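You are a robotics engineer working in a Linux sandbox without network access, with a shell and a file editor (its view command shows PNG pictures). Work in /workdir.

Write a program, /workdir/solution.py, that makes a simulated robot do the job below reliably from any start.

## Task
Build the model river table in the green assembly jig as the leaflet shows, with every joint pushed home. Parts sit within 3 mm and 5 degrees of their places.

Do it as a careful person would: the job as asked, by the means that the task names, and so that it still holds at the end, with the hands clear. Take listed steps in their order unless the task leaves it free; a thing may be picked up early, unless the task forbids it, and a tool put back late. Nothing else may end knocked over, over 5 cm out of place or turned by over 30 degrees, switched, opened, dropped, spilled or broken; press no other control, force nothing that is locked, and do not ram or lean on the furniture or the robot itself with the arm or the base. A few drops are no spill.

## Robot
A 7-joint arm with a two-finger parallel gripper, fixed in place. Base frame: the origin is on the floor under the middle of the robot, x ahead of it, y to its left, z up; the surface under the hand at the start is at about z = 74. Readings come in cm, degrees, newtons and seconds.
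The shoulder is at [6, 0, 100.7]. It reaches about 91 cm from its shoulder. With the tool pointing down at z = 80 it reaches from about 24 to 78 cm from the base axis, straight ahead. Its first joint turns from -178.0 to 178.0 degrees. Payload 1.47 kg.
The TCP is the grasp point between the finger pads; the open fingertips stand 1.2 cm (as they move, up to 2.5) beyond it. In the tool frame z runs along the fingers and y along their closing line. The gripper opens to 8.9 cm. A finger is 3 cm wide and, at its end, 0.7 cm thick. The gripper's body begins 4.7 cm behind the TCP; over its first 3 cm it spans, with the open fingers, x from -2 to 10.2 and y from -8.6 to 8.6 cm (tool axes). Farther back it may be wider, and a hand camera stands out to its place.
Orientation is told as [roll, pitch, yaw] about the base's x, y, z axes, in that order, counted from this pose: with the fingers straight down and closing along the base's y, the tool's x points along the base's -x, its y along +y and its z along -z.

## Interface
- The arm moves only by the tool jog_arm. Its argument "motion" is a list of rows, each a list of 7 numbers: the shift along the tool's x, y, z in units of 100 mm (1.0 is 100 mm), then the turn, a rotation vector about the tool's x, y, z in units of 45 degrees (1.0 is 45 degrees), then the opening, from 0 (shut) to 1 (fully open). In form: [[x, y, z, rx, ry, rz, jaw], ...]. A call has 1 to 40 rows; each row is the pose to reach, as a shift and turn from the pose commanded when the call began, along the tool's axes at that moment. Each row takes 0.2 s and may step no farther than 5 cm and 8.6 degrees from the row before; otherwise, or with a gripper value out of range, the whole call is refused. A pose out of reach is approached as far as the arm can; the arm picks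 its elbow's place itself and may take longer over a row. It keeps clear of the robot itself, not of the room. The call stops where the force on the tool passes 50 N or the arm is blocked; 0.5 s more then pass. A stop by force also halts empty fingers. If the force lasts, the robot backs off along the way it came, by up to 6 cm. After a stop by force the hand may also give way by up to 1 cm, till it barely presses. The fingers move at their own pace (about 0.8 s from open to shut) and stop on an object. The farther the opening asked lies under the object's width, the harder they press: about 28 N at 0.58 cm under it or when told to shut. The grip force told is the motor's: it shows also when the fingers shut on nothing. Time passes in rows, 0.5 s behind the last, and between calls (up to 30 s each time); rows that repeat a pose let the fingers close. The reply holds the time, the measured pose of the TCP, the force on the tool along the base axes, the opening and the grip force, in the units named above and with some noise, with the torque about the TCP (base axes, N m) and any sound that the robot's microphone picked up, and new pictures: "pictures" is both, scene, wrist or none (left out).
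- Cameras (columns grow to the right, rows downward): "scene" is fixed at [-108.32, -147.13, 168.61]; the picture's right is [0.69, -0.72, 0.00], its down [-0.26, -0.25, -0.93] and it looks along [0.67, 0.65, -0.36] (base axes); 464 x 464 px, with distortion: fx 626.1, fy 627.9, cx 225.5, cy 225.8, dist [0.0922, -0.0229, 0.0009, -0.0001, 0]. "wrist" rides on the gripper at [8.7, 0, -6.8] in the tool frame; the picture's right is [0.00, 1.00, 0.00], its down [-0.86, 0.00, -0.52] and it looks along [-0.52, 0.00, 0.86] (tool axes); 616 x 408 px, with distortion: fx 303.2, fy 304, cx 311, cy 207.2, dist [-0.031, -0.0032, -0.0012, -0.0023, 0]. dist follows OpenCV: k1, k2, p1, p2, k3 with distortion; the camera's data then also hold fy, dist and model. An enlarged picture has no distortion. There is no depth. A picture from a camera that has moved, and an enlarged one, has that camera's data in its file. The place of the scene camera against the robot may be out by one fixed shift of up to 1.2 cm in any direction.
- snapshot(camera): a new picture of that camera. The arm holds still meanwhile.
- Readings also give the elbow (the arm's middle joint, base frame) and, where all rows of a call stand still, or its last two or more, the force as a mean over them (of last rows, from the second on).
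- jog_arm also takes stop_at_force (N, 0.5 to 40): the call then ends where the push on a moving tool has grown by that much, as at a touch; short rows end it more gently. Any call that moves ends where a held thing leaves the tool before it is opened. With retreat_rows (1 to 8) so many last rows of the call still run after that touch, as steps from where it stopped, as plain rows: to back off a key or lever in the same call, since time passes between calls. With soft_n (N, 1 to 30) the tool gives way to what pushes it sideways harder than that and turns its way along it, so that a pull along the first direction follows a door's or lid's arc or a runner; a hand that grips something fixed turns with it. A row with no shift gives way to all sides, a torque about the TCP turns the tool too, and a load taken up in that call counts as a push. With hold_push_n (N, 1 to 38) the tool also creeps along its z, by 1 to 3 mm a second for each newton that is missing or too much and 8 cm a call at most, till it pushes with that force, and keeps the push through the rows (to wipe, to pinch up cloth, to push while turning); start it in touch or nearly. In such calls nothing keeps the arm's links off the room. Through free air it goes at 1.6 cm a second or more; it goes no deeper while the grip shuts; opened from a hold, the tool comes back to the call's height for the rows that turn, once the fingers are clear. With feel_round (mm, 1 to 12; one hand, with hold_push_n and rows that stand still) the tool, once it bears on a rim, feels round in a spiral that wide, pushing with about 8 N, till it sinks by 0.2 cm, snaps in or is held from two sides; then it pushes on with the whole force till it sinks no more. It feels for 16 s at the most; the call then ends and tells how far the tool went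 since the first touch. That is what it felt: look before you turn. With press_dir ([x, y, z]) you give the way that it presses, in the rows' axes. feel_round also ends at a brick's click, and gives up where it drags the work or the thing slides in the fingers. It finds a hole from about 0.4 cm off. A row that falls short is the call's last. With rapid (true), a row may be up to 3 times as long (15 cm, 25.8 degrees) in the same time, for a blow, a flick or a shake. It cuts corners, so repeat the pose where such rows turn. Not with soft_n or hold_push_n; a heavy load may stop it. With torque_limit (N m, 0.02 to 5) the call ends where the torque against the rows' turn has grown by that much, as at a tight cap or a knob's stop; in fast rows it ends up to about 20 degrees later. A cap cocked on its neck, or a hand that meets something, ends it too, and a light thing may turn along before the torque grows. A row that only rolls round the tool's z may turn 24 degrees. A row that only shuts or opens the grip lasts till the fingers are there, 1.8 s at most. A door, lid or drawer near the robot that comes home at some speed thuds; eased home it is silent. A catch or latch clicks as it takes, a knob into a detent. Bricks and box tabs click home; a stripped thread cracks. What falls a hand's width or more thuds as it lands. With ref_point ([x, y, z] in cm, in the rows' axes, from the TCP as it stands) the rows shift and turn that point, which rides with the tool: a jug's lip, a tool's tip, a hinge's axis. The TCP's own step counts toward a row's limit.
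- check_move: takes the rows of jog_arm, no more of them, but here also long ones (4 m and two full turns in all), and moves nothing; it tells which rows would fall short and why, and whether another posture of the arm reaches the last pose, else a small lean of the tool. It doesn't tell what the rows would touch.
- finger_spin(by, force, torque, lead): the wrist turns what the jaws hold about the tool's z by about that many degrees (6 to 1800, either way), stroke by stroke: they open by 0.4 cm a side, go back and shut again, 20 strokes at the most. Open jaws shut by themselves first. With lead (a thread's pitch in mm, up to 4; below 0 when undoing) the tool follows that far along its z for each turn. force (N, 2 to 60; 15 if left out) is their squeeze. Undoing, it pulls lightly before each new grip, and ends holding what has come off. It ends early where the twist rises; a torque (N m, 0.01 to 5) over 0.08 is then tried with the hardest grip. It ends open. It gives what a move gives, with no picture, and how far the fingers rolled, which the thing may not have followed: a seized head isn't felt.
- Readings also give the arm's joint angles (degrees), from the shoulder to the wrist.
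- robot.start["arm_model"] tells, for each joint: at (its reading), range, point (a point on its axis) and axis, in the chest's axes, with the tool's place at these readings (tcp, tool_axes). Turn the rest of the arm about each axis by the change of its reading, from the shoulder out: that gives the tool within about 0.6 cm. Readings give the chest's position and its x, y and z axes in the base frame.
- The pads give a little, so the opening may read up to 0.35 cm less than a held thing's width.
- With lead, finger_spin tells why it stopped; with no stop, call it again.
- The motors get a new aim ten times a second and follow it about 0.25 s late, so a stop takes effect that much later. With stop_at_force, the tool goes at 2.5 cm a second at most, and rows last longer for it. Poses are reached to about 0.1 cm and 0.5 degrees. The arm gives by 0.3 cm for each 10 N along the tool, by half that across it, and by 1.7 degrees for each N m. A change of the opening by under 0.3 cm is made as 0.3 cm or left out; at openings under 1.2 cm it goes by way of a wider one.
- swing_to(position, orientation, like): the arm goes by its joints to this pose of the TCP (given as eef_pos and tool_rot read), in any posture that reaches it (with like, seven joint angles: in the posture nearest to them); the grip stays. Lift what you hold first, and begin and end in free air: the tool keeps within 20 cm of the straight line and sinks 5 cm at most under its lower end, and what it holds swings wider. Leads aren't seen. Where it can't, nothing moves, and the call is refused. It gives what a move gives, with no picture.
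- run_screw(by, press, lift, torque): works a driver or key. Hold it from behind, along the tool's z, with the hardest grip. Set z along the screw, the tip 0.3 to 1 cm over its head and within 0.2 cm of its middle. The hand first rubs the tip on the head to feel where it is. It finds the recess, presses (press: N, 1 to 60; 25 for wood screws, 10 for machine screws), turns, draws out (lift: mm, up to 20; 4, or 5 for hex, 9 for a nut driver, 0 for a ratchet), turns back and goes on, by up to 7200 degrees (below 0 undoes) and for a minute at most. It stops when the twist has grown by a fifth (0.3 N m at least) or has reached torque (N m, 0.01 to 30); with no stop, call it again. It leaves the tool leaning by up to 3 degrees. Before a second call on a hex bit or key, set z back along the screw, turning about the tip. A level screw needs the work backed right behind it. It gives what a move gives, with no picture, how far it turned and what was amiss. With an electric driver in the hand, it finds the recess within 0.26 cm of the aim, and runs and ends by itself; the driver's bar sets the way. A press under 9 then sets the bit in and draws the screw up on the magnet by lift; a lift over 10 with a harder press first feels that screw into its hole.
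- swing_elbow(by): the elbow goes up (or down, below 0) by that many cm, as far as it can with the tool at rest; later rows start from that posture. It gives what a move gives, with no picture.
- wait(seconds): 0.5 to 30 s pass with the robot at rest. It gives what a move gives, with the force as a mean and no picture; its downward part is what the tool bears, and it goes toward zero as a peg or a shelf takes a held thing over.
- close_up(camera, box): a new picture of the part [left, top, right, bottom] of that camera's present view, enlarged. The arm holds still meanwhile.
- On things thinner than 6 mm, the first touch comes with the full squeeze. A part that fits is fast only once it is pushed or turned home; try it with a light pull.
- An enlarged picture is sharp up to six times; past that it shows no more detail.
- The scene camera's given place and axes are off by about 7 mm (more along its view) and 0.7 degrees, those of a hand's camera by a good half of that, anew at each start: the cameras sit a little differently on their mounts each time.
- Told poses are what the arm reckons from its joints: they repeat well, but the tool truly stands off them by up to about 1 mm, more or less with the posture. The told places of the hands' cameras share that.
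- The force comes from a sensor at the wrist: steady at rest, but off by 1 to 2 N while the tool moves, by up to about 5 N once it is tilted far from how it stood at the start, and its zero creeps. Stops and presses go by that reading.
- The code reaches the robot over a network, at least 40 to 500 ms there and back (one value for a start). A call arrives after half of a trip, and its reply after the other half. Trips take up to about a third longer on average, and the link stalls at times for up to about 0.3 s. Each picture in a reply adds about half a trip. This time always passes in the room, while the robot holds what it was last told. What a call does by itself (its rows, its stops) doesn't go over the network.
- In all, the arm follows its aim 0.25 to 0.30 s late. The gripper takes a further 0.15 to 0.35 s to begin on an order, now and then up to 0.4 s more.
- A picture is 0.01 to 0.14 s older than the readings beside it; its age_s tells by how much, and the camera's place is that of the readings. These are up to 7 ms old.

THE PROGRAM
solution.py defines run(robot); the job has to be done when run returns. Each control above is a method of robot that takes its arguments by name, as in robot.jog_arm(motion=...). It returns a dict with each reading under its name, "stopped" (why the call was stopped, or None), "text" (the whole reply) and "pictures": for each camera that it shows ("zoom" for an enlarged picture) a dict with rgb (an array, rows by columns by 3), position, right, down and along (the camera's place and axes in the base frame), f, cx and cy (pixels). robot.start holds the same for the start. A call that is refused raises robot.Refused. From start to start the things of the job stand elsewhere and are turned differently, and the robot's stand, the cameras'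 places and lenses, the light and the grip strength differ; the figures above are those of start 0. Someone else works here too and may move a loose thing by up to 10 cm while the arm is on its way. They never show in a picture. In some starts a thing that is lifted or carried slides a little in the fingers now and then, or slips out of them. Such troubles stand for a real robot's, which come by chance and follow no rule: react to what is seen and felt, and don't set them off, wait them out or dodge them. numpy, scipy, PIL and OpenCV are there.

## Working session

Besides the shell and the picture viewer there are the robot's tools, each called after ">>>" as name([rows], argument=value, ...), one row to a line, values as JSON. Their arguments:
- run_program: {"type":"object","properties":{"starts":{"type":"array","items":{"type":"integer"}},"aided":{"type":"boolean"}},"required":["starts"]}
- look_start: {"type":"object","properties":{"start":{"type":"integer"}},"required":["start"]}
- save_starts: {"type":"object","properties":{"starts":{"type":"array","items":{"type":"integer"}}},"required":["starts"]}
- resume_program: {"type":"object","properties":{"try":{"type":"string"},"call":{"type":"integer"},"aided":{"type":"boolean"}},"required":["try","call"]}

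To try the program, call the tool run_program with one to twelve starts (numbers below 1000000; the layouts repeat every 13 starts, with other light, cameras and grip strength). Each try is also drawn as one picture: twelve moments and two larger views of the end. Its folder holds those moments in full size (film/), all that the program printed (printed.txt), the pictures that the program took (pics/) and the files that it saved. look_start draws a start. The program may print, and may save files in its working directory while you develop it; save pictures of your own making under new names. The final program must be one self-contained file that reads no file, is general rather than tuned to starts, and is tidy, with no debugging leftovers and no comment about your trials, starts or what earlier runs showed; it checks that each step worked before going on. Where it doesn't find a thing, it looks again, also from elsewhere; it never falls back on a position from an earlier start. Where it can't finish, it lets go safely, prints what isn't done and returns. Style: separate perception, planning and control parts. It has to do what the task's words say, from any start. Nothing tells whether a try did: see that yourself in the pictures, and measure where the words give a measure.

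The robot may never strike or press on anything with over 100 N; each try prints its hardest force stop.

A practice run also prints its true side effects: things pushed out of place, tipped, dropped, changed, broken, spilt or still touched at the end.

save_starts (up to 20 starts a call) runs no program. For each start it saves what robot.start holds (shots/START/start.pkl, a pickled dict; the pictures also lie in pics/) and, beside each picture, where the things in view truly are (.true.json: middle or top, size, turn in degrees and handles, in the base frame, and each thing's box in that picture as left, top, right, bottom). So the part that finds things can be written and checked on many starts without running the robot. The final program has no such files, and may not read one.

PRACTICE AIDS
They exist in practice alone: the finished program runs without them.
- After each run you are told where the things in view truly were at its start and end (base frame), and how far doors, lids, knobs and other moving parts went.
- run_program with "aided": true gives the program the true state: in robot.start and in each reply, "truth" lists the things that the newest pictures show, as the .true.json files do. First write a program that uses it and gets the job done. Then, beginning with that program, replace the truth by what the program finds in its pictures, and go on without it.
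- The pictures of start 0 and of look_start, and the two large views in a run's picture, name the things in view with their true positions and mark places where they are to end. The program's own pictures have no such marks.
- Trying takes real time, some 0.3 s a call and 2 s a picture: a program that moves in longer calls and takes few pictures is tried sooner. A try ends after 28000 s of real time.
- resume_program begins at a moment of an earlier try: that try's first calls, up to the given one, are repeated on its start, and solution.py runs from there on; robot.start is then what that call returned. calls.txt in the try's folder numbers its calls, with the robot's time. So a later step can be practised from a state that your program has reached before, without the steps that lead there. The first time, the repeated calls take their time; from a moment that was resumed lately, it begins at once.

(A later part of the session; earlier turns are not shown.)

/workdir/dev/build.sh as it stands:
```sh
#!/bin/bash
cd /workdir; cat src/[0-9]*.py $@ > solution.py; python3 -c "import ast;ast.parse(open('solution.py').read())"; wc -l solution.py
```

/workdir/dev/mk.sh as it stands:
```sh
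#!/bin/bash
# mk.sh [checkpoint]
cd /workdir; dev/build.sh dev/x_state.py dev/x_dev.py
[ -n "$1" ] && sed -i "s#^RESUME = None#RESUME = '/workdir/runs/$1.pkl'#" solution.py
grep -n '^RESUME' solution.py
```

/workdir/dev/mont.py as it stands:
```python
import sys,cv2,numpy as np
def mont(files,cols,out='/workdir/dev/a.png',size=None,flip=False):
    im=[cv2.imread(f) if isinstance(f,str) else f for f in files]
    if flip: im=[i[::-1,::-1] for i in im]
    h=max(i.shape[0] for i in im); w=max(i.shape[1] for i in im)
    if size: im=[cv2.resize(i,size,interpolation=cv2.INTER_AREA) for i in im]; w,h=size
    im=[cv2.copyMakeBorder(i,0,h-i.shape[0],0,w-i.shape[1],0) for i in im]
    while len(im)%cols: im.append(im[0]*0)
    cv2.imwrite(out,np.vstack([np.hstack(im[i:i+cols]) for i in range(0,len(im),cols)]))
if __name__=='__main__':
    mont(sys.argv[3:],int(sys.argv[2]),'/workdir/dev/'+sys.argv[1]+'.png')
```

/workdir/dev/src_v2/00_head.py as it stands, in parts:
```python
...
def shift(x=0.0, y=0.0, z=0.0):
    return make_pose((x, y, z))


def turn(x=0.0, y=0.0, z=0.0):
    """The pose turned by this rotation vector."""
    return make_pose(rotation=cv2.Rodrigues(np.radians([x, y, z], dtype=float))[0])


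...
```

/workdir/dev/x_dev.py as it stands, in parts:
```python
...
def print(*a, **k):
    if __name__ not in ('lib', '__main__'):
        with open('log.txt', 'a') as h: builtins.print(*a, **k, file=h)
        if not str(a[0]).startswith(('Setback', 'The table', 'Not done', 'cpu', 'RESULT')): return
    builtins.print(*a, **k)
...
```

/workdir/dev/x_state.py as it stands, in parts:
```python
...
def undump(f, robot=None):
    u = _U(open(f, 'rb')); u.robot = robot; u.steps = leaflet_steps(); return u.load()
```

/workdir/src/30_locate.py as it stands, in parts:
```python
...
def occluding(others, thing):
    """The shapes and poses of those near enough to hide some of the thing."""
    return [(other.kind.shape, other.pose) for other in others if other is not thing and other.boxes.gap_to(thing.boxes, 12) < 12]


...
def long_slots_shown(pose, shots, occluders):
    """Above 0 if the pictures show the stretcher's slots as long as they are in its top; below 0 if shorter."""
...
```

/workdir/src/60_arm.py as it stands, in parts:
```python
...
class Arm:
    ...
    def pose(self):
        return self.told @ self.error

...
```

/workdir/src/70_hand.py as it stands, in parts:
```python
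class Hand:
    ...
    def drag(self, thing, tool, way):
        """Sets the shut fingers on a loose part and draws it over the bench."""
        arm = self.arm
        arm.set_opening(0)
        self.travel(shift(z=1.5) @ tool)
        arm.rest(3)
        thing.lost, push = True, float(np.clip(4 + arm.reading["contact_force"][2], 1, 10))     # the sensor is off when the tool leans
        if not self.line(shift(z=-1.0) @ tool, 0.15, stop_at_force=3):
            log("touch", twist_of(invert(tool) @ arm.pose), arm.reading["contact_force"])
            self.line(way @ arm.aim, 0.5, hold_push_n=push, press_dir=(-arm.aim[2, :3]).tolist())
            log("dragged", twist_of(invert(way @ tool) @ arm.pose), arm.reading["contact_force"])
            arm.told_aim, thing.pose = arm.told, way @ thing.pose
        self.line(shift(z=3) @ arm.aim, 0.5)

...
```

```bash
cd /workdir/dev; sed -i 's/float(np.clip(4 + arm.reading\["contact_force"\]\[2\], 1, 10))/float(np.clip(4 + arm.reading["contact_force"][2], 2, 9))/' ../src/70_hand.py; sed -n 1,25p show.py; ls ../runs/040_start52/k036* ../runs/040_start53/k036* ../runs/040_start52/k119*; (python3 plansim.py 0 2 > /tmp/p1.txt 2>&1 &) ; cat > t70.py <<'E'
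from show import *
import lib
for f in glob.glob('/workdir/runs/040_start5[23]/k036*')+glob.glob('/workdir/runs/040_start52/k119*')+sorted(glob.glob('/workdir/runs/041_start6[2-9]/k*sight_slottedstretcher*')+glob.glob('/workdir/runs/041_start6[2-9]/k*sight_stretcher*')):
    d=undump(f); th=d['thing']; w=d['world']; shots=d['shots']; pose=d['pose']
    others=w.others(th); fl=pose@shift(z=2.2)@turn(x=180)
    print(f[14:],th.kind.name,'up',pose[2,2].round(2),[round(float(long_slots_shown(p,shots,occluding(others,th))),2) for p in (pose,fl)])
E
python3 t70.py
```

```text
# show.py RUN COLS k[:i,j]... [-n no overlay] [-w wide only]
from lib import *
def load_k(run,k):
    d=undump(glob.glob(f'/workdir/runs/{run}/k{int(k):03d}_*')[0])
    if isinstance(d['shots'],int): d['shots']=undump(glob.glob(f"/workdir/runs/{run}/k{d['shots']:03d}_*")[0])['shots']
    return d
if __name__=='__main__':
    run,cols=sys.argv[1],int(sys.argv[2]); ims=[]
    for a in sys.argv[3:]:
        if a[0]=='-': continue
        k,_,idx=a.partition(':'); d=load_k(run,k); t=d['thing']
        shots=[d['shots'][int(i)] for i in idx.split(',')] if idx else [s for s in d['shots'] if not('-w' in sys.argv and s.enlarged)]
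        for s in shots: ims.append(draw(s,[] if '-n' in sys.argv else [(t.kind.shape,d['pose'])],occluding(d['world'].others(t),t)))
    mont(ims,cols)
../runs/040_start52/k036_sight_stretcher.pkl
../runs/040_start52/k119_sight_stretcher.pkl
../runs/040_start53/k036_sight_stretcher.pkl
040_start52/k036_sight_stretcher.pkl stretcher up 1.0 [-0.61, 0.0]
040_start53/k036_sight_stretcher.pkl stretcher up 1.0 [-3.48, 0.0]
040_start52/k119_sight_stretcher.pkl stretcher up 1.0 [0.57, 0.0]
041_start62/k033_sight_stretcher.pkl stretcher up 1.0 [0.63, 0.0]
041_start63/k075_sight_stretcher.pkl stretcher up 1.0 [2.13, 0.0]
041_start64/k037_sight_stretcher.pkl stretcher up 1.0 [0.65, 0.0]
041_start65/k034_sight_stretcher.pkl stretcher up 1.0 [0.6, 0.0]
041_start66/k021_sight_stretcher.pkl stretcher up 1.0 [0.6, 0.0]
041_start67/k039_sight_stretcher.pkl stretcher up 1.0 [0.6, 0.0]
041_start68/k028_sight_stretcher.pkl stretcher up 1.0 [0.84, 0.0]
041_start69/k027_sight_stretcher.pkl stretcher up 1.0 [0.58, 0.0]
```

```bash
cd /workdir; sleep 45; cat /tmp/p1.txt; dev/mk.sh
```

```text
Traceback (most recent call last):
  File "/workdir/dev/plansim.py", line 48, in <module>
    t=time.time(); j=job(s); r=j.build()
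                     ~~~^^^
  File "/workdir/dev/plansim.py", line 44, in job
    w,pl=true_world(s); j=Job.__new__(Job); j.world=w; j.planner=pl; j.hand=FHand(FArm(pl.kinematics),FEye(),pl); j.scout=FScout(j.hand); j.review_due=False; j.SETBACKS=1
         ~~~~~~~~~~^^^
  File "/workdir/dev/lib.py", line 66, in true_world
    w,pl=load_world(s); tr=survey_shots(s)[1]; ds=[]
                           ~~~~~~~~~~~~^^^
  File "/workdir/dev/lib.py", line 39, in survey_shots
    out.append(Shot(r['pictures']['wrist'],X,r['finger_gap']))
               ~~~~^^^^^^^^^^^^^^^^^^^^^^^^^^^^^^^^^^^^^^^^^^
TypeError: Shot.__init__() missing 2 required positional arguments: 'gap' and 'enlarged'
2660 solution.py
2647:RESUME = None
```

```bash
cd /workdir/dev; sed -i "s/out.append(Shot(r\['pictures'\]\['wrist'\],X,r\['finger_gap'\]))/out.append(Shot(r['pictures']['wrist'],CAMERA_MOUNT,np.zeros((6,7)),r['finger_gap'],False).place(X,np.zeros(7)))/" lib.py; (timeout 100 python3 plansim.py 0 > /tmp/p1.txt 2>&1 &) ; timeout 100 python3 plansim.py 2; cat /tmp/p1.txt
```

```text
2 True [] 13
0 True [] 11
```

>>> run_program(starts=[62,63,74,75,76,77,78,79,80,81,82,83])

```text
start 62: the program ran to its end; ended at 1943 s after 1314 calls; force stops 0; side effects: none; picture: runs/043_start62/film.png
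truly, at the start (base frame, cm): table foot middle [51.4, 16.3, 75.3], turned 153.0 degrees; table leg middle [63.0, 17.6, 80.5], turned -45.0 degrees; tusk wedge middle [70.4, 10.4, 77.4], turned -45.0 degrees; top bearer middle [83.8, 3.5, 75.6], turned 120.0 degrees; walnut top half middle [28.5, 44.7, 74.8], turned 47.0 degrees; table foot middle [59.4, -3.3, 75.3], turned -27.0 degrees; table leg middle [66.6, 14.1, 80.5], turned -45.0 degrees; tusk wedge middle [73.5, 7.3, 77.4], turned -45.0 degrees; top bearer middle [86.4, 24.6, 75.6], turned 47.0 degrees; walnut top half middle [12.3, 65.4, 74.8], turned -133.0 degrees; foot rail middle [35.5, 26.3, 75.0], turned -45.0 degrees; slotted stretcher middle [37.3, 13.9, 75.1], turned -57.0 degrees; resin river middle [26.0, 59.4, 74.8], turned 38.0 degrees; leaflet middle [66.6, 51.5, 87.3], turned -37.0 degrees
truly, at the end (base frame, cm): table foot middle [51.0, 27.9, 76.2], turned -45.0 degrees; table leg middle [37.6, 41.5, 81.9], turned 135.0 degrees; tusk wedge middle [51.8, 27.1, 82.3], turned 135.0 degrees; top bearer middle [51.0, 28.0, 87.6], turned -45.0 degrees; walnut top half middle [47.3, 37.7, 88.4], turned -45.0 degrees; table foot middle [37.6, 41.4, 76.2], turned 135.0 degrees; table leg middle [51.0, 27.9, 81.9], turned 135.0 degrees; tusk wedge middle [36.8, 42.3, 82.2], turned -45.0 degrees; top bearer middle [37.6, 41.4, 87.6], turned 135.0 degrees; walnut top half middle [41.3, 31.6, 88.4], turned 135.0 degrees; foot rail middle [44.3, 34.7, 76.4], turned -45.0 degrees; slotted stretcher middle [44.3, 34.7, 81.6], turned -45.0 degrees; resin river middle [44.4, 34.6, 88.4], turned 135.0 degrees
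Setback: the foot slipped out of the fingers.
The table is built, and every part was seen in its seat.
cpu 240 MB 454

start 63: the program ran to its end; ended at 1746 s after 1226 calls; force stops 0; side effects: none; picture: runs/043_start63/film.png
truly, at the start (base frame, cm): table foot middle [36.2, -40.1, 75.3], turned 88.0 degrees; table leg middle [57.3, -19.8, 80.5], turned -90.0 degrees; tusk wedge middle [57.3, -30.1, 77.4], turned -90.0 degrees; top bearer middle [42.6, -23.8, 75.6], turned 124.0 degrees; walnut top half middle [48.3, 25.2, 74.8], turned 0.0 degrees; table foot middle [28.5, -23.2, 75.3], turned 173.0 degrees; table leg middle [57.3, -24.8, 80.5], turned -90.0 degrees; tusk wedge middle [57.3, -34.5, 77.4], turned -90.0 degrees; top bearer middle [49.4, -45.1, 75.6], turned -135.0 degrees; walnut top half middle [48.3, 43.2, 74.8], turned 0.0 degrees; foot rail middle [36.3, 3.0, 75.0], turned -67.0 degrees; slotted stretcher middle [27.1, 13.6, 75.1], turned 96.0 degrees; resin river middle [48.3, 34.7, 74.8], turned 0.0 degrees; leaflet middle [76.7, 3.2, 87.3], turned -90.0 degrees; slotted block middle [57.3, -27.3, 75.0], turned -90.0 degrees
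truly, at the end (base frame, cm): table foot middle [50.9, 12.8, 76.2], turned -90.0 degrees; table leg middle [50.9, 12.7, 81.9], turned 90.0 degrees; tusk wedge middle [50.9, -7.4, 82.3], turned 90.0 degrees; top bearer middle [50.8, -6.3, 87.6], turned -89.0 degrees; walnut top half middle [55.1, 3.3, 88.4], turned -90.0 degrees; table foot middle [50.9, -6.3, 76.2], turned -90.0 degrees; table leg middle [50.9, -6.3, 81.9], turned 90.0 degrees; tusk wedge middle [50.8, 13.9, 82.2], turned -90.0 degrees; top bearer middle [50.8, 12.7, 87.6], turned -89.0 degrees; walnut top half middle [46.5, 3.2, 88.4], turned 90.0 degrees; foot rail middle [50.8, 3.2, 76.4], turned 90.0 degrees; slotted stretcher middle [50.9, 3.2, 81.6], turned -90.0 degrees; resin river middle [50.8, 3.2, 88.4], turned 90.0 degrees
The table is built, and every part was seen in its seat.
cpu 215 MB 455

start 74: the program ran to its end; ended at 1707 s after 1180 calls; force stops 0; side effects: none; picture: runs/043_start74/film.png
truly, at the start (base frame, cm): table foot middle [48.3, -16.4, 75.3], turned 81.0 degrees; table leg middle [59.6, -23.2, 80.5], turned -90.0 degrees; tusk wedge middle [59.7, -33.5, 77.4], turned -90.0 degrees; top bearer middle [41.1, -23.5, 75.6], turned -96.0 degrees; walnut top half middle [48.3, 25.2, 74.8], turned 0.0 degrees; table foot middle [63.3, 1.5, 75.3], turned 35.0 degrees; table leg middle [59.7, -28.2, 80.5], turned -90.0 degrees; tusk wedge middle [59.7, -37.9, 77.4], turned -90.0 degrees; top bearer middle [32.4, -40.7, 75.6], turned 151.0 degrees; walnut top half middle [50.0, 46.9, 74.8], turned 0.0 degrees; foot rail middle [40.8, 6.8, 75.0], turned -97.0 degrees; slotted stretcher middle [33.5, 3.7, 75.1], turned -97.0 degrees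; resin river middle [50.7, 34.2, 74.8], turned 5.0 degrees
truly, at the end (base frame, cm): table foot middle [50.8, -6.3, 76.2], turned 90.0 degrees; table leg middle [50.8, 12.7, 81.9], turned 90.0 degrees; tusk wedge middle [50.7, -7.5, 81.8], turned 90.0 degrees; top bearer middle [50.8, -6.3, 87.6], turned -90.0 degrees; walnut top half middle [55.0, 3.2, 88.4], turned -90.0 degrees; table foot middle [50.8, 12.7, 76.2], turned 90.0 degrees; table leg middle [50.8, -6.3, 81.9], turned 90.0 degrees; top bearer middle [50.7, 12.7, 87.6], turned -90.0 degrees; walnut top half middle [46.5, 3.3, 88.4], turned 90.0 degrees; foot rail middle [50.8, 3.2, 76.4], turned 90.0 degrees; slotted stretcher middle [50.8, 3.2, 81.6], turned 90.0 degrees; resin river middle [50.8, 3.2, 88.4], turned 90.0 degrees
Setback: the river slipped out of the fingers.
The table is built, and every part was seen in its seat.
cpu 241 MB 450

start 75: the program ran to its end; ended at 2688 s after 1463 calls; force stops 0; side effects: none; picture: runs/043_start75/film.png
truly, at the start (base frame, cm): table foot middle [51.4, 16.3, 75.3], turned 153.0 degrees; table leg middle [63.0, 17.6, 80.5], turned -45.0 degrees; tusk wedge middle [70.4, 10.4, 77.4], turned -45.0 degrees; top bearer middle [83.8, 3.5, 75.6], turned 120.0 degrees; walnut top half middle [28.5, 44.7, 74.8], turned 47.0 degrees; table foot middle [59.4, -3.3, 75.3], turned -27.0 degrees; table leg middle [66.6, 14.1, 80.5], turned -45.0 degrees; tusk wedge middle [73.5, 7.3, 77.4], turned -45.0 degrees; top bearer middle [86.4, 24.6, 75.6], turned 47.0 degrees; walnut top half middle [12.3, 65.4, 74.8], turned -133.0 degrees; foot rail middle [35.5, 26.3, 75.0], turned -45.0 degrees; slotted stretcher middle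 [37.3, 13.9, 75.1], turned -57.0 degrees; resin river middle [26.0, 59.4, 74.8], turned 38.0 degrees; slotted block middle [68.4, 12.3, 75.0], turned -45.0 degrees
truly, at the end (base frame, cm): table foot middle [51.0, 27.9, 76.2], turned -45.0 degrees; table leg middle [37.6, 41.5, 81.9], turned 135.0 degrees; tusk wedge middle [51.8, 27.2, 82.3], turned 135.0 degrees; top bearer middle [51.0, 27.9, 87.6], turned -45.0 degrees; walnut top half middle [47.3, 37.7, 88.4], turned -45.0 degrees; table foot middle [37.6, 41.4, 76.2], turned 135.0 degrees; table leg middle [51.0, 28.0, 81.9], turned 135.0 degrees; tusk wedge middle [36.7, 42.3, 82.2], turned -45.0 degrees; top bearer middle [37.6, 41.4, 87.6], turned 135.0 degrees; walnut top half middle [41.3, 31.6, 88.4], turned 135.0 degrees; foot rail middle [44.3, 34.6, 76.4], turned -45.0 degrees; slotted stretcher middle [44.3, 34.7, 81.6], turned -45.0 degrees; resin river middle [44.3, 34.6, 88.4], turned 135.0 degrees
Setback: the bearer slipped out of the fingers.
Setback: the bearer slipped out of the fingers.
The table is built, and every part was seen in its seat.
cpu 287 MB 459

start 76: the program ran to its end; ended at 2044 s after 1354 calls; force stops 0; side effects: none; picture: runs/043_start76/film.png
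truly, at the start (base frame, cm): table foot middle [36.2, -40.1, 75.3], turned 88.0 degrees; table leg middle [57.3, -19.8, 80.5], turned -90.0 degrees; tusk wedge middle [57.3, -30.1, 77.4], turned -90.0 degrees; top bearer middle [42.6, -23.8, 75.6], turned 124.0 degrees; walnut top half middle [48.3, 25.2, 74.8], turned 0.0 degrees; table foot middle [28.5, -23.2, 75.3], turned 173.0 degrees; table leg middle [57.3, -24.8, 80.5], turned -90.0 degrees; tusk wedge middle [57.3, -34.5, 77.4], turned -90.0 degrees; top bearer middle [49.4, -45.1, 75.6], turned -135.0 degrees; walnut top half middle [48.3, 43.2, 74.8], turned 0.0 degrees; foot rail middle [36.3, 3.0, 75.0], turned -67.0 degrees; slotted stretcher middle [27.1, 13.6, 75.1], turned 96.0 degrees; resin river middle [48.3, 34.7, 74.8], turned 0.0 degrees; leaflet middle [76.7, 3.2, 87.3], turned -90.0 degrees
truly, at the end (base frame, cm): table foot middle [50.8, 12.8, 76.2], turned -90.0 degrees; table leg middle [50.9, 12.7, 81.9], turned 90.0 degrees; top bearer middle [50.9, -6.3, 87.6], turned -90.0 degrees; walnut top half middle [55.1, 3.3, 88.4], turned -90.0 degrees; table foot middle [50.8, -6.3, 76.2], turned -90.0 degrees; table leg middle [50.9, -6.3, 81.9], turned 90.0 degrees; tusk wedge middle [50.8, 13.9, 82.3], turned -90.0 degrees; top bearer middle [50.8, 12.8, 87.6], turned -90.0 degrees; walnut top half middle [46.6, 3.2, 88.4], turned 90.0 degrees; foot rail middle [50.8, 3.2, 76.4], turned 90.0 degrees; slotted stretcher middle [50.8, 3.2, 81.6], turned -90.0 degrees; resin river middle [50.8, 3.2, 88.4], turned 90.0 degrees
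Setback: the walnut half slipped out of the fingers.
The table is built, and every part was seen in its seat.
cpu 297 MB 498

start 77: the program ran to its end; ended at 1921 s after 1277 calls; force stops 0; side effects: none; picture: runs/043_start77/film.png
truly, at the start (base frame, cm): table foot middle [43.4, -23.1, 75.3], turned 94.0 degrees; table leg middle [59.4, -17.3, 80.5], turned -93.0 degrees; tusk wedge middle [58.8, -27.5, 77.4], turned -93.0 degrees; top bearer middle [35.2, -33.9, 75.6], turned 162.0 degrees; walnut top half middle [46.7, 23.2, 74.8], turned 9.0 degrees; table foot middle [71.4, -39.0, 75.3], turned -22.0 degrees; table leg middle [59.1, -22.2, 80.5], turned -93.0 degrees; tusk wedge middle [58.6, -31.9, 77.4], turned -93.0 degrees; top bearer middle [51.0, -43.2, 75.6], turned 24.0 degrees; walnut top half middle [41.6, 43.6, 74.8], turned -3.0 degrees; foot rail middle [40.6, 3.2, 75.0], turned -95.0 degrees; slotted stretcher middle [30.9, 0.4, 75.1], turned 72.0 degrees; resin river middle [47.3, 33.6, 74.8], turned 3.0 degrees; slotted block middle [59.0, -24.7, 75.0], turned -93.0 degrees; leaflet middle [79.0, -1.2, 87.3], turned -86.0 degrees
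truly, at the end (base frame, cm): table foot middle [50.9, -6.3, 76.2], turned -90.0 degrees; table leg middle [50.9, 12.7, 81.9], turned -90.0 degrees; tusk wedge middle [50.9, -7.5, 82.3], turned 90.0 degrees; top bearer middle [50.9, -6.3, 87.6], turned -90.0 degrees; walnut top half middle [55.2, 3.2, 88.4], turned -90.0 degrees; table foot middle [50.9, 12.7, 76.2], turned 90.0 degrees; table leg middle [50.9, -6.3, 81.9], turned -90.0 degrees; tusk wedge middle [50.9, 13.9, 82.2], turned -90.0 degrees; top bearer middle [50.9, 12.7, 87.6], turned 90.0 degrees; walnut top half middle [46.6, 3.2, 88.4], turned 90.0 degrees; foot rail middle [50.9, 3.2, 76.4], turned 90.0 degrees; slotted stretcher middle [50.9, 3.2, 81.6], turned -90.0 degrees; resin river middle [50.9, 3.2, 88.4], turned 90.0 degrees
Setback: the fingers missed the walnut half.
The table is built, and every part was seen in its seat.
cpu 227 MB 469

start 78: the program ran to its end; ended at 1949 s after 1422 calls; force stops 0; side effects: none; picture: runs/043_start78/film.png
truly, at the start (base frame, cm): table foot middle [35.2, -17.3, 75.3], turned 93.0 degrees; table leg middle [56.9, -20.1, 80.5], turned -76.0 degrees; tusk wedge middle [59.3, -30.1, 77.4], turned -76.0 degrees; top bearer middle [41.6, -30.7, 75.6], turned -89.0 degrees; walnut top half middle [47.2, 23.0, 74.8], turned 1.0 degrees; table foot middle [42.7, -24.8, 75.3], turned -90.0 degrees; table leg middle [58.1, -24.9, 80.5], turned -76.0 degrees; tusk wedge middle [60.4, -34.3, 77.4], turned -76.0 degrees; top bearer middle [34.9, -43.1, 75.6], turned -18.0 degrees; walnut top half middle [58.8, 43.8, 74.8], turned 1.0 degrees; foot rail middle [40.1, -0.2, 75.0], turned -87.0 degrees; slotted stretcher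 middle [34.3, 2.1, 75.1], turned -90.0 degrees; resin river middle [45.3, 33.2, 74.8], turned 2.0 degrees
truly, at the end (base frame, cm): table foot middle [50.8, -6.3, 76.2], turned -90.0 degrees; table leg middle [50.8, -6.3, 81.9], turned -90.0 degrees; tusk wedge middle [50.9, -7.4, 82.3], turned 90.0 degrees; top bearer middle [50.8, -6.3, 87.6], turned 90.0 degrees; walnut top half middle [55.0, 3.2, 88.4], turned -90.0 degrees; table foot middle [50.8, 12.7, 76.2], turned 90.0 degrees; table leg middle [50.8, 12.8, 81.9], turned 90.0 degrees; tusk wedge middle [50.8, 13.9, 82.1], turned -90.0 degrees; top bearer middle [50.8, 12.7, 87.6], turned 90.0 degrees; walnut top half middle [46.5, 3.3, 88.4], turned 90.0 degrees; foot rail middle [50.8, 3.2, 76.4], turned 90.0 degrees; slotted stretcher middle [50.8, 3.2, 81.6], turned 90.0 degrees; resin river middle [50.8, 3.2, 88.4], turned 90.0 degrees
Setback: the leg has shifted in the fingers.
Setback: the leg slipped out of the fingers.
Setback: the leg slipped out of the fingers.
The table is built, and every part was seen in its seat.
cpu 257 MB 456

start 79: the program ran to its end; ended at 1744 s after 1183 calls; force stops 0; side effects: none; picture: runs/043_start79/film.png
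truly, at the start (base frame, cm): table foot middle [36.6, -21.2, 75.3], turned 90.0 degrees; table leg middle [60.1, -23.5, 80.5], turned -109.0 degrees; tusk wedge middle [56.8, -33.3, 77.4], turned -109.0 degrees; top bearer middle [46.5, -25.2, 75.6], turned -7.0 degrees; walnut top half middle [48.9, 20.1, 74.8], turned -2.0 degrees; table foot middle [33.4, -34.2, 75.3], turned 25.0 degrees; table leg middle [58.5, -28.2, 80.5], turned -109.0 degrees; tusk wedge middle [55.4, -37.4, 77.4], turned -109.0 degrees; top bearer middle [36.0, -50.2, 75.6], turned 85.0 degrees; walnut top half middle [48.7, 39.6, 74.8], turned -2.0 degrees; foot rail middle [39.4, 0.9, 75.0], turned -81.0 degrees; slotted stretcher middle [30.1, 1.0, 75.1], turned -100.0 degrees; resin river middle [49.7, 30.3, 74.8], turned 1.0 degrees; slotted block middle [57.7, -30.6, 75.0], turned -109.0 degrees
truly, at the end (base frame, cm): table foot middle [50.9, -11.3, 76.2], turned -90.0 degrees; table leg middle [50.9, 7.7, 81.9], turned -90.0 degrees; tusk wedge middle [50.9, -12.5, 82.1], turned 90.0 degrees; top bearer middle [50.9, -11.3, 87.6], turned 90.0 degrees; walnut top half middle [55.1, -1.7, 88.4], turned -90.0 degrees; table foot middle [50.9, 7.7, 76.2], turned 90.0 degrees; table leg middle [50.9, -11.3, 81.9], turned -90.0 degrees; tusk wedge middle [51.0, 8.9, 82.2], turned -90.0 degrees; top bearer middle [50.8, 7.8, 87.6], turned 90.0 degrees; walnut top half middle [46.6, -1.8, 88.4], turned 90.0 degrees; foot rail middle [50.9, -1.8, 76.4], turned -90.0 degrees; slotted stretcher middle [50.9, -1.8, 81.6], turned -90.0 degrees; resin river middle [50.9, -1.9, 88.4], turned 90.0 degrees
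The table is built, and every part was seen in its seat.
cpu 204 MB 469

start 80: the program ran to its end; ended at 1596 s after 1136 calls; force stops 0; side effects: none; picture: runs/043_start80/film.png
truly, at the start (base frame, cm): table foot middle [62.1, 23.6, 75.3], turned -55.0 degrees; table leg middle [67.2, 17.9, 80.5], turned -46.0 degrees; tusk wedge middle [74.3, 10.5, 77.4], turned -46.0 degrees; top bearer middle [71.6, 1.2, 75.6], turned -139.0 degrees; walnut top half middle [29.6, 47.8, 74.8], turned 49.0 degrees; table foot middle [56.2, 13.5, 75.3], turned -117.0 degrees; table leg middle [70.7, 14.3, 80.5], turned -46.0 degrees; tusk wedge middle [77.4, 7.4, 77.4], turned -46.0 degrees; top bearer middle [60.7, -2.1, 75.6], turned 20.0 degrees; walnut top half middle [19.2, 67.7, 74.8], turned 51.0 degrees; foot rail middle [40.2, 30.8, 75.0], turned 130.0 degrees; slotted stretcher middle [34.5, 21.5, 75.1], turned -43.0 degrees; resin river middle [26.2, 60.4, 74.8], turned 45.0 degrees
truly, at the end (base frame, cm): table foot middle [41.1, 45.0, 76.2], turned -45.0 degrees; table leg middle [41.1, 45.0, 81.9], turned 135.0 degrees; tusk wedge middle [55.4, 30.7, 82.3], turned 135.0 degrees; top bearer middle [41.1, 44.9, 87.6], turned -45.0 degrees; walnut top half middle [50.9, 41.3, 88.4], turned -45.0 degrees; table foot middle [54.6, 31.5, 76.2], turned -45.0 degrees; table leg middle [54.6, 31.5, 81.9], turned 135.0 degrees; tusk wedge middle [40.3, 45.8, 82.1], turned -45.0 degrees; top bearer middle [54.6, 31.5, 87.6], turned 135.0 degrees; walnut top half middle [44.8, 35.2, 88.4], turned 135.0 degrees; foot rail middle [47.9, 38.2, 76.4], turned 135.0 degrees; slotted stretcher middle [47.8, 38.3, 81.6], turned -45.0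 degrees; resin river middle [47.9, 38.2, 88.4], turned -45.0 degrees
Setback: the fingers missed the foot.
The table is built, and every part was seen in its seat.
cpu 188 MB 447

start 81: the program ran to its end; ended at 1715 s after 1158 calls; force stops 0; side effects: none; picture: runs/043_start81/film.png
truly, at the start (base frame, cm): table foot middle [59.3, 19.5, 75.3], turned -41.0 degrees; table leg middle [67.5, 18.6, 80.5], turned -42.0 degrees; tusk wedge middle [75.2, 11.7, 77.4], turned -42.0 degrees; top bearer middle [70.7, -1.4, 75.6], turned 32.0 degrees; walnut top half middle [33.5, 41.2, 74.8], turned -135.0 degrees; table foot middle [31.4, 17.8, 75.3], turned 83.0 degrees; table leg middle [71.2, 15.2, 80.5], turned -42.0 degrees; tusk wedge middle [78.5, 8.8, 77.4], turned -42.0 degrees; top bearer middle [85.3, 1.2, 75.6], turned 125.0 degrees; walnut top half middle [19.0, 60.7, 74.8], turned 46.0 degrees; foot rail middle [43.6, 20.0, 75.0], turned 135.0 degrees; slotted stretcher middle [47.0, 4.0, 75.1], turned 146.0 degrees; resin river middle [27.0, 52.4, 74.8], turned 49.0 degrees; slotted block middle [73.1, 13.6, 75.0], turned -42.0 degrees; leaflet middle [69.3, 46.7, 87.3], turned -46.0 degrees
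truly, at the end (base frame, cm): table foot middle [41.1, 37.9, 76.2], turned 135.0 degrees; table leg middle [41.1, 37.9, 81.9], turned 135.0 degrees; tusk wedge middle [55.4, 23.6, 82.4], turned 135.0 degrees; top bearer middle [54.6, 24.4, 87.6], turned 135.0 degrees; walnut top half middle [50.9, 34.2, 88.4], turned -45.0 degrees; table foot middle [54.6, 24.4, 76.2], turned 135.0 degrees; table leg middle [54.6, 24.4, 81.9], turned 135.0 degrees; tusk wedge middle [40.3, 38.7, 81.9], turned -45.0 degrees; top bearer middle [41.1, 37.9, 87.6], turned -45.0 degrees; walnut top half middle [44.8, 28.1, 88.4], turned 135.0 degrees; foot rail middle [47.9, 31.2, 76.4], turned 135.0 degrees; slotted stretcher middle [47.8, 31.2, 81.6], turned 135.0 degrees; resin river middle [48.0, 31.1, 88.4], turned -45.0 degrees
The table is built, and every part was seen in its seat.
cpu 223 MB 466

start 82: the program ran to its end; ended at 2473 s after 1663 calls; force stops 0; side effects: none; picture: runs/043_start82/film.png
truly, at the start (base frame, cm): table foot middle [56.3, 17.3, 75.3], turned -58.0 degrees; table leg middle [66.7, 26.0, 80.5], turned -43.0 degrees; tusk wedge middle [74.2, 19.0, 77.4], turned -43.0 degrees; top bearer middle [60.3, 40.5, 75.6], turned -126.0 degrees; walnut top half middle [30.3, 55.2, 74.8], turned 46.0 degrees; table foot middle [62.9, 10.7, 75.3], turned -17.0 degrees; table leg middle [70.3, 22.6, 80.5], turned -43.0 degrees; tusk wedge middle [77.4, 16.0, 77.4], turned -43.0 degrees; top bearer middle [82.7, 4.8, 75.6], turned -174.0 degrees; walnut top half middle [27.2, 81.4, 74.8], turned -128.0 degrees; foot rail middle [35.4, 28.0, 75.0], turned -47.0 degrees; slotted stretcher middle [31.9, 25.3, 75.1], turned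 -44.0 degrees; resin river middle [21.7, 60.3, 74.8], turned 43.0 degrees; leaflet middle [70.6, 55.3, 87.3], turned -41.0 degrees; slotted block middle [72.2, 20.9, 75.0], turned -43.0 degrees
truly, at the end (base frame, cm): table foot middle [54.6, 31.5, 76.2], turned -45.0 degrees; table leg middle [41.1, 45.0, 81.9], turned 135.0 degrees; tusk wedge middle [55.4, 30.7, 82.3], turned 135.0 degrees; top bearer middle [54.5, 31.5, 87.6], turned -45.0 degrees; walnut top half middle [50.8, 41.2, 88.4], turned -45.0 degrees; table foot middle [41.1, 45.0, 76.2], turned 135.0 degrees; table leg middle [54.6, 31.5, 81.9], turned 135.0 degrees; tusk wedge middle [40.3, 45.8, 82.2], turned -45.0 degrees; top bearer middle [41.1, 45.0, 87.6], turned -45.0 degrees; walnut top half middle [44.8, 35.2, 88.4], turned 135.0 degrees; foot rail middle [47.8, 38.2, 76.4], turned -45.0 degrees; slotted stretcher middle [47.8, 38.2, 81.6], turned -45.0 degrees; resin river middle [47.9, 38.2, 88.4], turned 135.0 degrees
Setback: the foot slipped out of the fingers.
Setback: the foot slipped out of the fingers.
Setback: the stretcher slipped out of the fingers.
Setback: the walnut half slipped out of the fingers.
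Setback: the walnut half slipped out of the fingers.
The table is built, and every part was seen in its seat.
cpu 362 MB 466

start 83: the program ran to its end; ended at 2051 s after 1224 calls; force stops 0; side effects: none; picture: runs/043_start83/film.png
truly, at the start (base frame, cm): table foot middle [53.7, 10.9, 75.3], turned -124.0 degrees; table leg middle [69.2, 27.2, 80.5], turned -46.0 degrees; tusk wedge middle [76.4, 19.8, 77.4], turned -46.0 degrees; top bearer middle [60.6, 14.1, 75.6], turned 44.0 degrees; walnut top half middle [29.1, 44.6, 74.8], turned 47.0 degrees; table foot middle [84.8, 34.9, 75.3], turned -123.0 degrees; table leg middle [72.7, 23.6, 80.5], turned -46.0 degrees; tusk wedge middle [79.4, 16.7, 77.4], turned -46.0 degrees; top bearer middle [62.9, -0.4, 75.6], turned -119.0 degrees; walnut top half middle [20.7, 70.8, 74.8], turned -141.0 degrees; foot rail middle [42.9, 28.6, 75.0], turned -42.0 degrees; slotted stretcher middle [34.5, 23.0, 75.1], turned 147.0 degrees; resin river middle [30.2, 63.7, 74.8], turned 43.0 degrees
truly, at the end (base frame, cm): table foot middle [54.5, 31.4, 76.2], turned -45.0 degrees; table leg middle [41.1, 44.9, 81.9], turned 135.0 degrees; top bearer middle [54.5, 31.4, 87.6], turned 135.0 degrees; walnut top half middle [50.8, 41.2, 88.4], turned -45.0 degrees; table foot middle [41.1, 44.9, 76.2], turned -45.0 degrees; table leg middle [54.6, 31.5, 81.9], turned 135.0 degrees; tusk wedge middle [40.3, 45.8, 82.2], turned -45.0 degrees; top bearer middle [41.1, 44.9, 87.6], turned -45.0 degrees; walnut top half middle [44.8, 35.1, 88.4], turned 135.0 degrees; foot rail middle [47.8, 38.2, 76.4], turned 135.0 degrees; slotted stretcher middle [47.8, 38.2, 81.6], turned 135.0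 degrees; resin river middle [48.0, 38.1, 88.4], turned -45.0 degrees
The table is built, and every part was seen in its seat.
cpu 310 MB 471
```

```bash
cd /workdir; cat dev/wedges.py; cd dev; python3 wedges.py 043; for s in 74 81; do echo == $s; sed -n '/==== step 6/,/==== step 8/p' ../runs/043_start$s/log.txt | grep -v "^stopped\|hold\|trim" | cut -c1-150; done
```

```text
import re,glob,sys
for r in sorted(sum((glob.glob(f'/workdir/runs/{p}_*') for p in sys.argv[1:]),[])):
    step=None; seq={1:[],-1:[]}; ev=''
    for l in open(r+'/log.txt'):
        if l.startswith('==== step'): step=int(l.split()[2])
        if l.startswith('down') and step>=8 and float(l.split()[1])>0.15: ev+=f' {step}:{l.split()[1]}'
        m=re.match(r'\[k(\d+)\] inspect wedge \[(.*?)\]',l)
        if m:
            v=[float(x) for x in m.group(2).split()]
            seq[1].append((step,v[2],int(m.group(1))))
    out=[];last=None
    # pairs are consecutive k
    s=seq[1]; txt=''
    for i,(st,z,k) in enumerate(s):
        if st!=last: txt+=f' |{st}:'; last=st
        txt+=f' {z:.2f}'.replace('0.','.')
    print(r[-11:],txt,' EV',ev)
043_start62  |6: .36 .32 |7: .46 .08 .09 .07 |9: .08 -.07 |12: .03 -.09  EV  11:1.41
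043_start63  |6: .36 .39 |7: .24 .13 .28 .07 .16 .10 |9: .11 .02 |12: .05 -.01  EV 
043_start74  |6: -.17 -.43 |7: .52 .17 .07 -.40 -.03 |9: -.36 -.01 |12: -.42 -.02  EV 
043_start75  |6: .37 .33 |7: .43 .05 .27 -.05 .19 .14 |9: .12 -.07 .12 -.08 .09 -.09 |12: .04 -.13  EV 
043_start76  |6: .37 .36 |7: .24 .11 .33 .08 .15 .11 |9: .07 .01 |11: .05 .05 |12: -.02 -.03  EV  8:0.26
043_start77  |6: .38 .42 |7: .22 .12 .33 .10 .21 .14 |9: .09 .04 |12: .07 -.04  EV  11:1.34
043_start78  |6: .45 .41 |7: .15 -.02 .39 -.05 .11 |9: .09 -.07 |12: .02 -.10  EV 
043_start79  |6: .28 .24 |7: .43 .08 .20 .05 .16 .12 |9: -.07 -.01 |12: -.16 -.04  EV  11:1.39
043_start80  |6: .19 .12 |7: .36 .09 .05 .05 |9: -.00 -.03 |12: -.02 -.13  EV 
043_start81  |6: .24 .25 |7: -.13 .23 -.15 .15 .14 |9: .12 -.24 |12: .12 -.32  EV 
043_start82  |6: .14 .14 |7: .55 .05 .14 .02 .13 |9: .17 -.08 |10: .16 -.05 |12: .05 -.09  EV 
043_start83  |6: .40 .41 |7: .54 -.08 -.07 -.12 |9: -.11 -.13 |12: -.19 -.09  EV 
== 74
==== step 6 wedge t 568.1
[k31] sight wedge [ 0.11  0.04  0.    0.03 -0.07 -0.07] 0.96 0.9
at grip wedge 0.0 2.3 True [ 0.03  0.01 -0.04  0.04 -0.14  0.03] 0.83 0.32 [0.02 0.08 0.   0.88 0.05 0.22]
shut 0.67 0.7 28.7 [0.4, 0.4, -0.3]
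slot [0.08 0.03 0.1 ] 0.92 0.88
wedge over -0.19 0 [ 10.49   0.02   8.28   5.25   0.08 179.82] [0.4, 0.7, -0.2]
wedge down False [ 10.52   0.07   5.55   5.24   0.08 179.82] [0.5, 1.0, 0.5]
slot [0.05 0.02 0.09] 0.92 0.9
wedge over -0.15 0 [ 10.52   0.     8.27   5.12   1.18 179.83] [0.5, 0.6, 0.3]
wedge down False [ 10.54   0.06   5.55   5.11   1.18 179.83] [0.7, 0.8, 0.2]
slot [0.02 0.01 0.07] 0.96 0.93
wedge over -0.12 0 [  10.61    0.      8.27   -5.91   -0.25 -179.82] [0.6, 0.6, -0.3]
wedge down True [  10.66    0.01    5.19   -5.44    0.22 -179.85] [0.5, 0.8, -0.3]
doubt wedge [-0.06 -0.   -0.43 -0.38  0.02 -1.7 ] 0.64 0.23 21.5 [0.06 0.02 0.03 0.57 1.57 1.64]
[k36] inspect wedge [ 0.11 -0.02 -0.17  0.4   0.77  0.36] 0.48 0.21 44.0 0.03
[c518]
[k37] inspect foot [ 0.04  0.03  0.01  0.63 -0.09  0.43] 0.71 0.6 111.8 0.01
[k38] inspect foot [-0.03  0.06 -0.03  0.39 -0.06  0.38] 0.71 0.63 106.0 0.01
[k39] inspect foot rail [ 0.02  0.01  0.    0.58 -0.13 -0.11] 0.67 0.46 278.4 0.01
[k40] inspect leg [ 0.07 -0.01  0.02  0.14  0.1   0.43] 0.62 0.53 258.6 0.01
[k41] inspect leg [-0.12  0.01 -0.    0.14 -0.68  0.61] 0.6 0.44 154.2 0.01
[k42] inspect stretcher [ 0.11 -0.05  0.02  0.49  0.01 -0.05] 0.6 0.35 259.0 0.01
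[k43] inspect wedge [ 0.06 -0.03 -0.43  0.88  0.74  0.38] 0.67 0.5 28.3 0.02
[c550]
==== step 7 wedge t 749.4
[k44] sight wedge [ 0.13  0.02  0.    0.05 -0.04 -0.18] 0.94 0.85
at grip wedge 1.6 2.3 True [-0.03 -0.06  0.02 -0.06  0.04 -0.17] 0.83 0.56 [ 0.01  0.03 -0.03  0.5   0.06  0.15]
shut 0.67 0.7 27.8 [0.7, 0.5, 0.0]
slot [-0.02  0.01  0.11] 0.8 0.53
wedge over -0.19 0 [-10.54  -0.06   8.26  -0.23  -3.49  -0.19] [0.5, 0.6, -0.2]
wedge down False [-10.5   -0.05   5.56  -0.23  -3.59  -0.19] [0.4, 0.8, 0.2]
slot [-0.05  0.01  0.1 ] 0.8 0.56
wedge over -0.15 0 [-10.59  -0.12   8.24   0.54  -3.49  -0.16] [0.6, 0.6, 0.2]
wedge down True [-10.54  -0.11   5.26   0.54  -3.49  -0.17] [0.6, 0.0, 0.2]
doubt wedge [ 0.01 -0.2   0.52 -0.25 -0.25 -0.27] 0.59 0.37 26.4 [0.03 0.03 0.03 0.86 0.88 1.07]
[k48] inspect wedge [-0.09 -0.13  0.52  0.47  0.43 -0.  ] 0.61 0.33 50.1 0.03
pressed 0.52 -0.4 [0.3, 0.6, 0.8]
[k49] inspect wedge [ 0.01 -0.13  0.17  0.78  1.32  0.19] 0.48 0.4 24.4 0.04
pressed 0.17 -0.08 [0.4, 0.2, 1.0]
[k50] inspect wedge [ 0.08 -0.18  0.07  0.41  1.64  0.17] 0.55 0.37 24.7 0.04
[c654]
[k51] inspect foot [ 0.02  0.03 -0.   -0.02 -0.05  0.22] 0.8 0.73 113.6 0.01
[k52] inspect foot [-0.04  0.01 -0.02  0.06  0.01  0.36] 0.8 0.71 113.2 0.01
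[k53] inspect foot rail [-0.02  0.01  0.    0.04 -0.04  0.09] 0.83 0.53 278.0 0.01
[k54] inspect leg [-0.05 -0.01  0.03  0.1  -0.64  0.16] 0.72 0.64 217.4 0.01
[k55] inspect leg [-0.04 -0.02 -0.01  0.01  0.5   0.  ] 0.66 0.58 219.2 0.01
[k56] inspect stretcher [-0.01 -0.05  0.04  1.02 -0.05  0.13] 0.69 0.5 251.6 0.01
[k57] inspect wedge [-0.12 -0.04 -0.4   1.15 -0.09  0.62] 0.67 0.49 19.6 0.02
[k58] inspect wedge [ 0.07 -0.06 -0.03  0.93  1.45  0.82] 0.58 0.34 20.4 0.03
[c683]
==== step 8 bearer t 961.6
== 81
==== step 6 wedge t 655.9
[k38] sight wedge [ 0.06  0.03 -0.    0.05 -0.2  -0.01] 0.94 0.76
at grip wedge 0.0 2.3 True [ 0.03 -0.   -0.02  0.09 -0.04  0.07] 0.8 0.55 [ 0.01 -0.04 -0.02 -0.45 -0.01 -0.07]
shut 0.68 0.7 22.7 [-0.2, 0.3, 0.1]
slot [0.04 0.05 0.06] 0.89 0.84
wedge over -0.19 0 [  10.47    0.01    8.25   -5.43   -0.06 -179.8 ] [-0.3, 0.6, 0.1]
wedge down False [  10.42    0.02    5.57   -5.59   -0.06 -179.8 ] [-0.2, 0.4, 0.3]
slot [0.06 0.09 0.08] 0.91 0.9
wedge over -0.15 0 [  10.51    0.06    8.22   -4.35    0.12 -179.84] [-0.1, 0.4, -0.2]
wedge down True [  10.51    0.03    5.21   -4.35    0.12 -179.85] [0.0, 0.1, 0.1]
[k42] inspect wedge [-0.1   0.07  0.24  0.37 -0.5  -0.16] 0.65 0.38 24.9 0.04
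[c533]
[k43] inspect foot [ 0.05  0.02  0.01 -0.14 -0.13  0.06] 0.81 0.7 115.8 0.01
[k44] inspect foot [-0.02  0.05 -0.    0.07  0.03  0.21] 0.85 0.79 118.8 0.01
[k45] inspect foot rail [ 0.01  0.06 -0.    0.27  0.02 -0.03] 0.75 0.45 265.2 0.01
[k46] inspect leg [ 0.06  0.01  0.03 -0.01  0.03  0.34] 0.67 0.58 255.8 0.01
[k47] inspect leg [-0.07  0.03  0.03 -0.01  0.19  0.27] 0.75 0.64 150.0 0.01
[k48] inspect stretcher [-0.02  0.01  0.01  0.4   0.05  0.27] 0.71 0.54 243.8 0.01
doubt wedge [ 0.08 -0.1   0.25 -0.88  0.41 -0.2 ] 0.76 0.59 30.8 [0.02 0.03 0.02 0.96 0.63 0.97]
[k49] inspect wedge [-0.08  0.07  0.25  1.15 -0.28 -0.11] 0.72 0.62 54.1 0.02
[c581]
==== step 7 wedge t 833.0
[k50] sight wedge [ 0.05  0.03  0.    0.14 -0.04 -0.02] 0.95 0.83
at grip wedge 1.6 2.3 True [-0.02 -0.05  0.02  0.16  0.   -0.04] 0.79 0.64 [ 0.01 -0.07 -0.   -0.71 -0.    0.12]
shut 0.68 0.7 23.7 [-0.2, 0.5, -0.1]
slot [0.05 0.   0.06] 0.92 0.86
wedge over -0.19 0 [-10.47  -0.03   8.25   0.08  -3.25   0.3 ] [0.0, 0.3, -0.1]
wedge down False [-10.5    0.01   7.78   0.08  -3.25   0.3 ] [0.2, 0.3, 0.3]
slot [0.01 0.01 0.1 ] 0.8 0.52
wedge over -0.15 0 [-10.53  -0.03   8.2   -0.04  -3.87   0.28] [0.3, 0.5, -0.1]
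wedge down False [-10.53  -0.03   5.56  -0.04  -3.87   0.27] [0.1, 0.3, 0.1]
slot [0.03 0.01 0.06] 0.8 0.55
wedge over -0.11 0 [-10.57  -0.02   8.25   0.44  -3.08   0.27] [0.1, 0.3, -0.2]
wedge down False [-10.55  -0.     5.55   0.44  -3.08   0.26] [0.2, 0.4, 0.0]
slot [0.03 0.01 0.05] 0.88 0.62
wedge over -0.08 0 [-10.56  -0.     8.26   0.16  -3.49   0.33] [0.3, 0.3, 0.0]
wedge down True [-10.6   -0.01   5.29   0.16  -3.49   0.33] [0.1, 0.4, 0.0]
[k56] inspect wedge [ 0.12 -0.04 -0.13 -0.01  0.6  -2.26] 0.62 0.28 24.2 0.05
[c665]
[k57] inspect foot [ 0.06  0.03  0.02 -0.14 -0.1   0.48] 0.79 0.72 117.8 0.01
[k58] inspect foot [-0.01  0.07 -0.   -0.02  0.07  0.49] 0.79 0.68 114.0 0.01
[k59] inspect foot rail [-0.01  0.08  0.02  0.37 -0.04 -0.08] 0.71 0.42 264.8 0.01
[k60] inspect leg [ 0.04 -0.    0.03  0.01  0.15  0.32] 0.64 0.45 217.4 0.01
[k61] inspect leg [-0.03  0.04  0.03 -0.04  0.2   0.15] 0.66 0.52 220.2 0.01
[k62] inspect stretcher [0.   0.02 0.03 0.12 0.11 0.08] 0.69 0.51 238.2 0.01
[k63] inspect wedge [-0.11  0.03  0.23  1.19 -1.32 -0.09] 0.67 0.49 20.7 0.02
[k64] inspect wedge [-0.01  0.05 -0.15  0.29  0.72 -1.95] 0.73 0.39 19.2 0.02
pressed 0.23 0.03 [0.8, 0.1, 2.9]
[k65] inspect wedge [-0.22  0.03  0.15  1.04 -2.04 -0.16] 0.69 0.39 25.5 0.04
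pressed 0.15 -0.02 [-0.1, 0.3, 1.0]
[k66] inspect wedge [-0.2   0.05  0.14  1.42 -2.09  0.05] 0.68 0.36 25.3 0.04
[c732]
==== step 8 bearer t 1069.9
```

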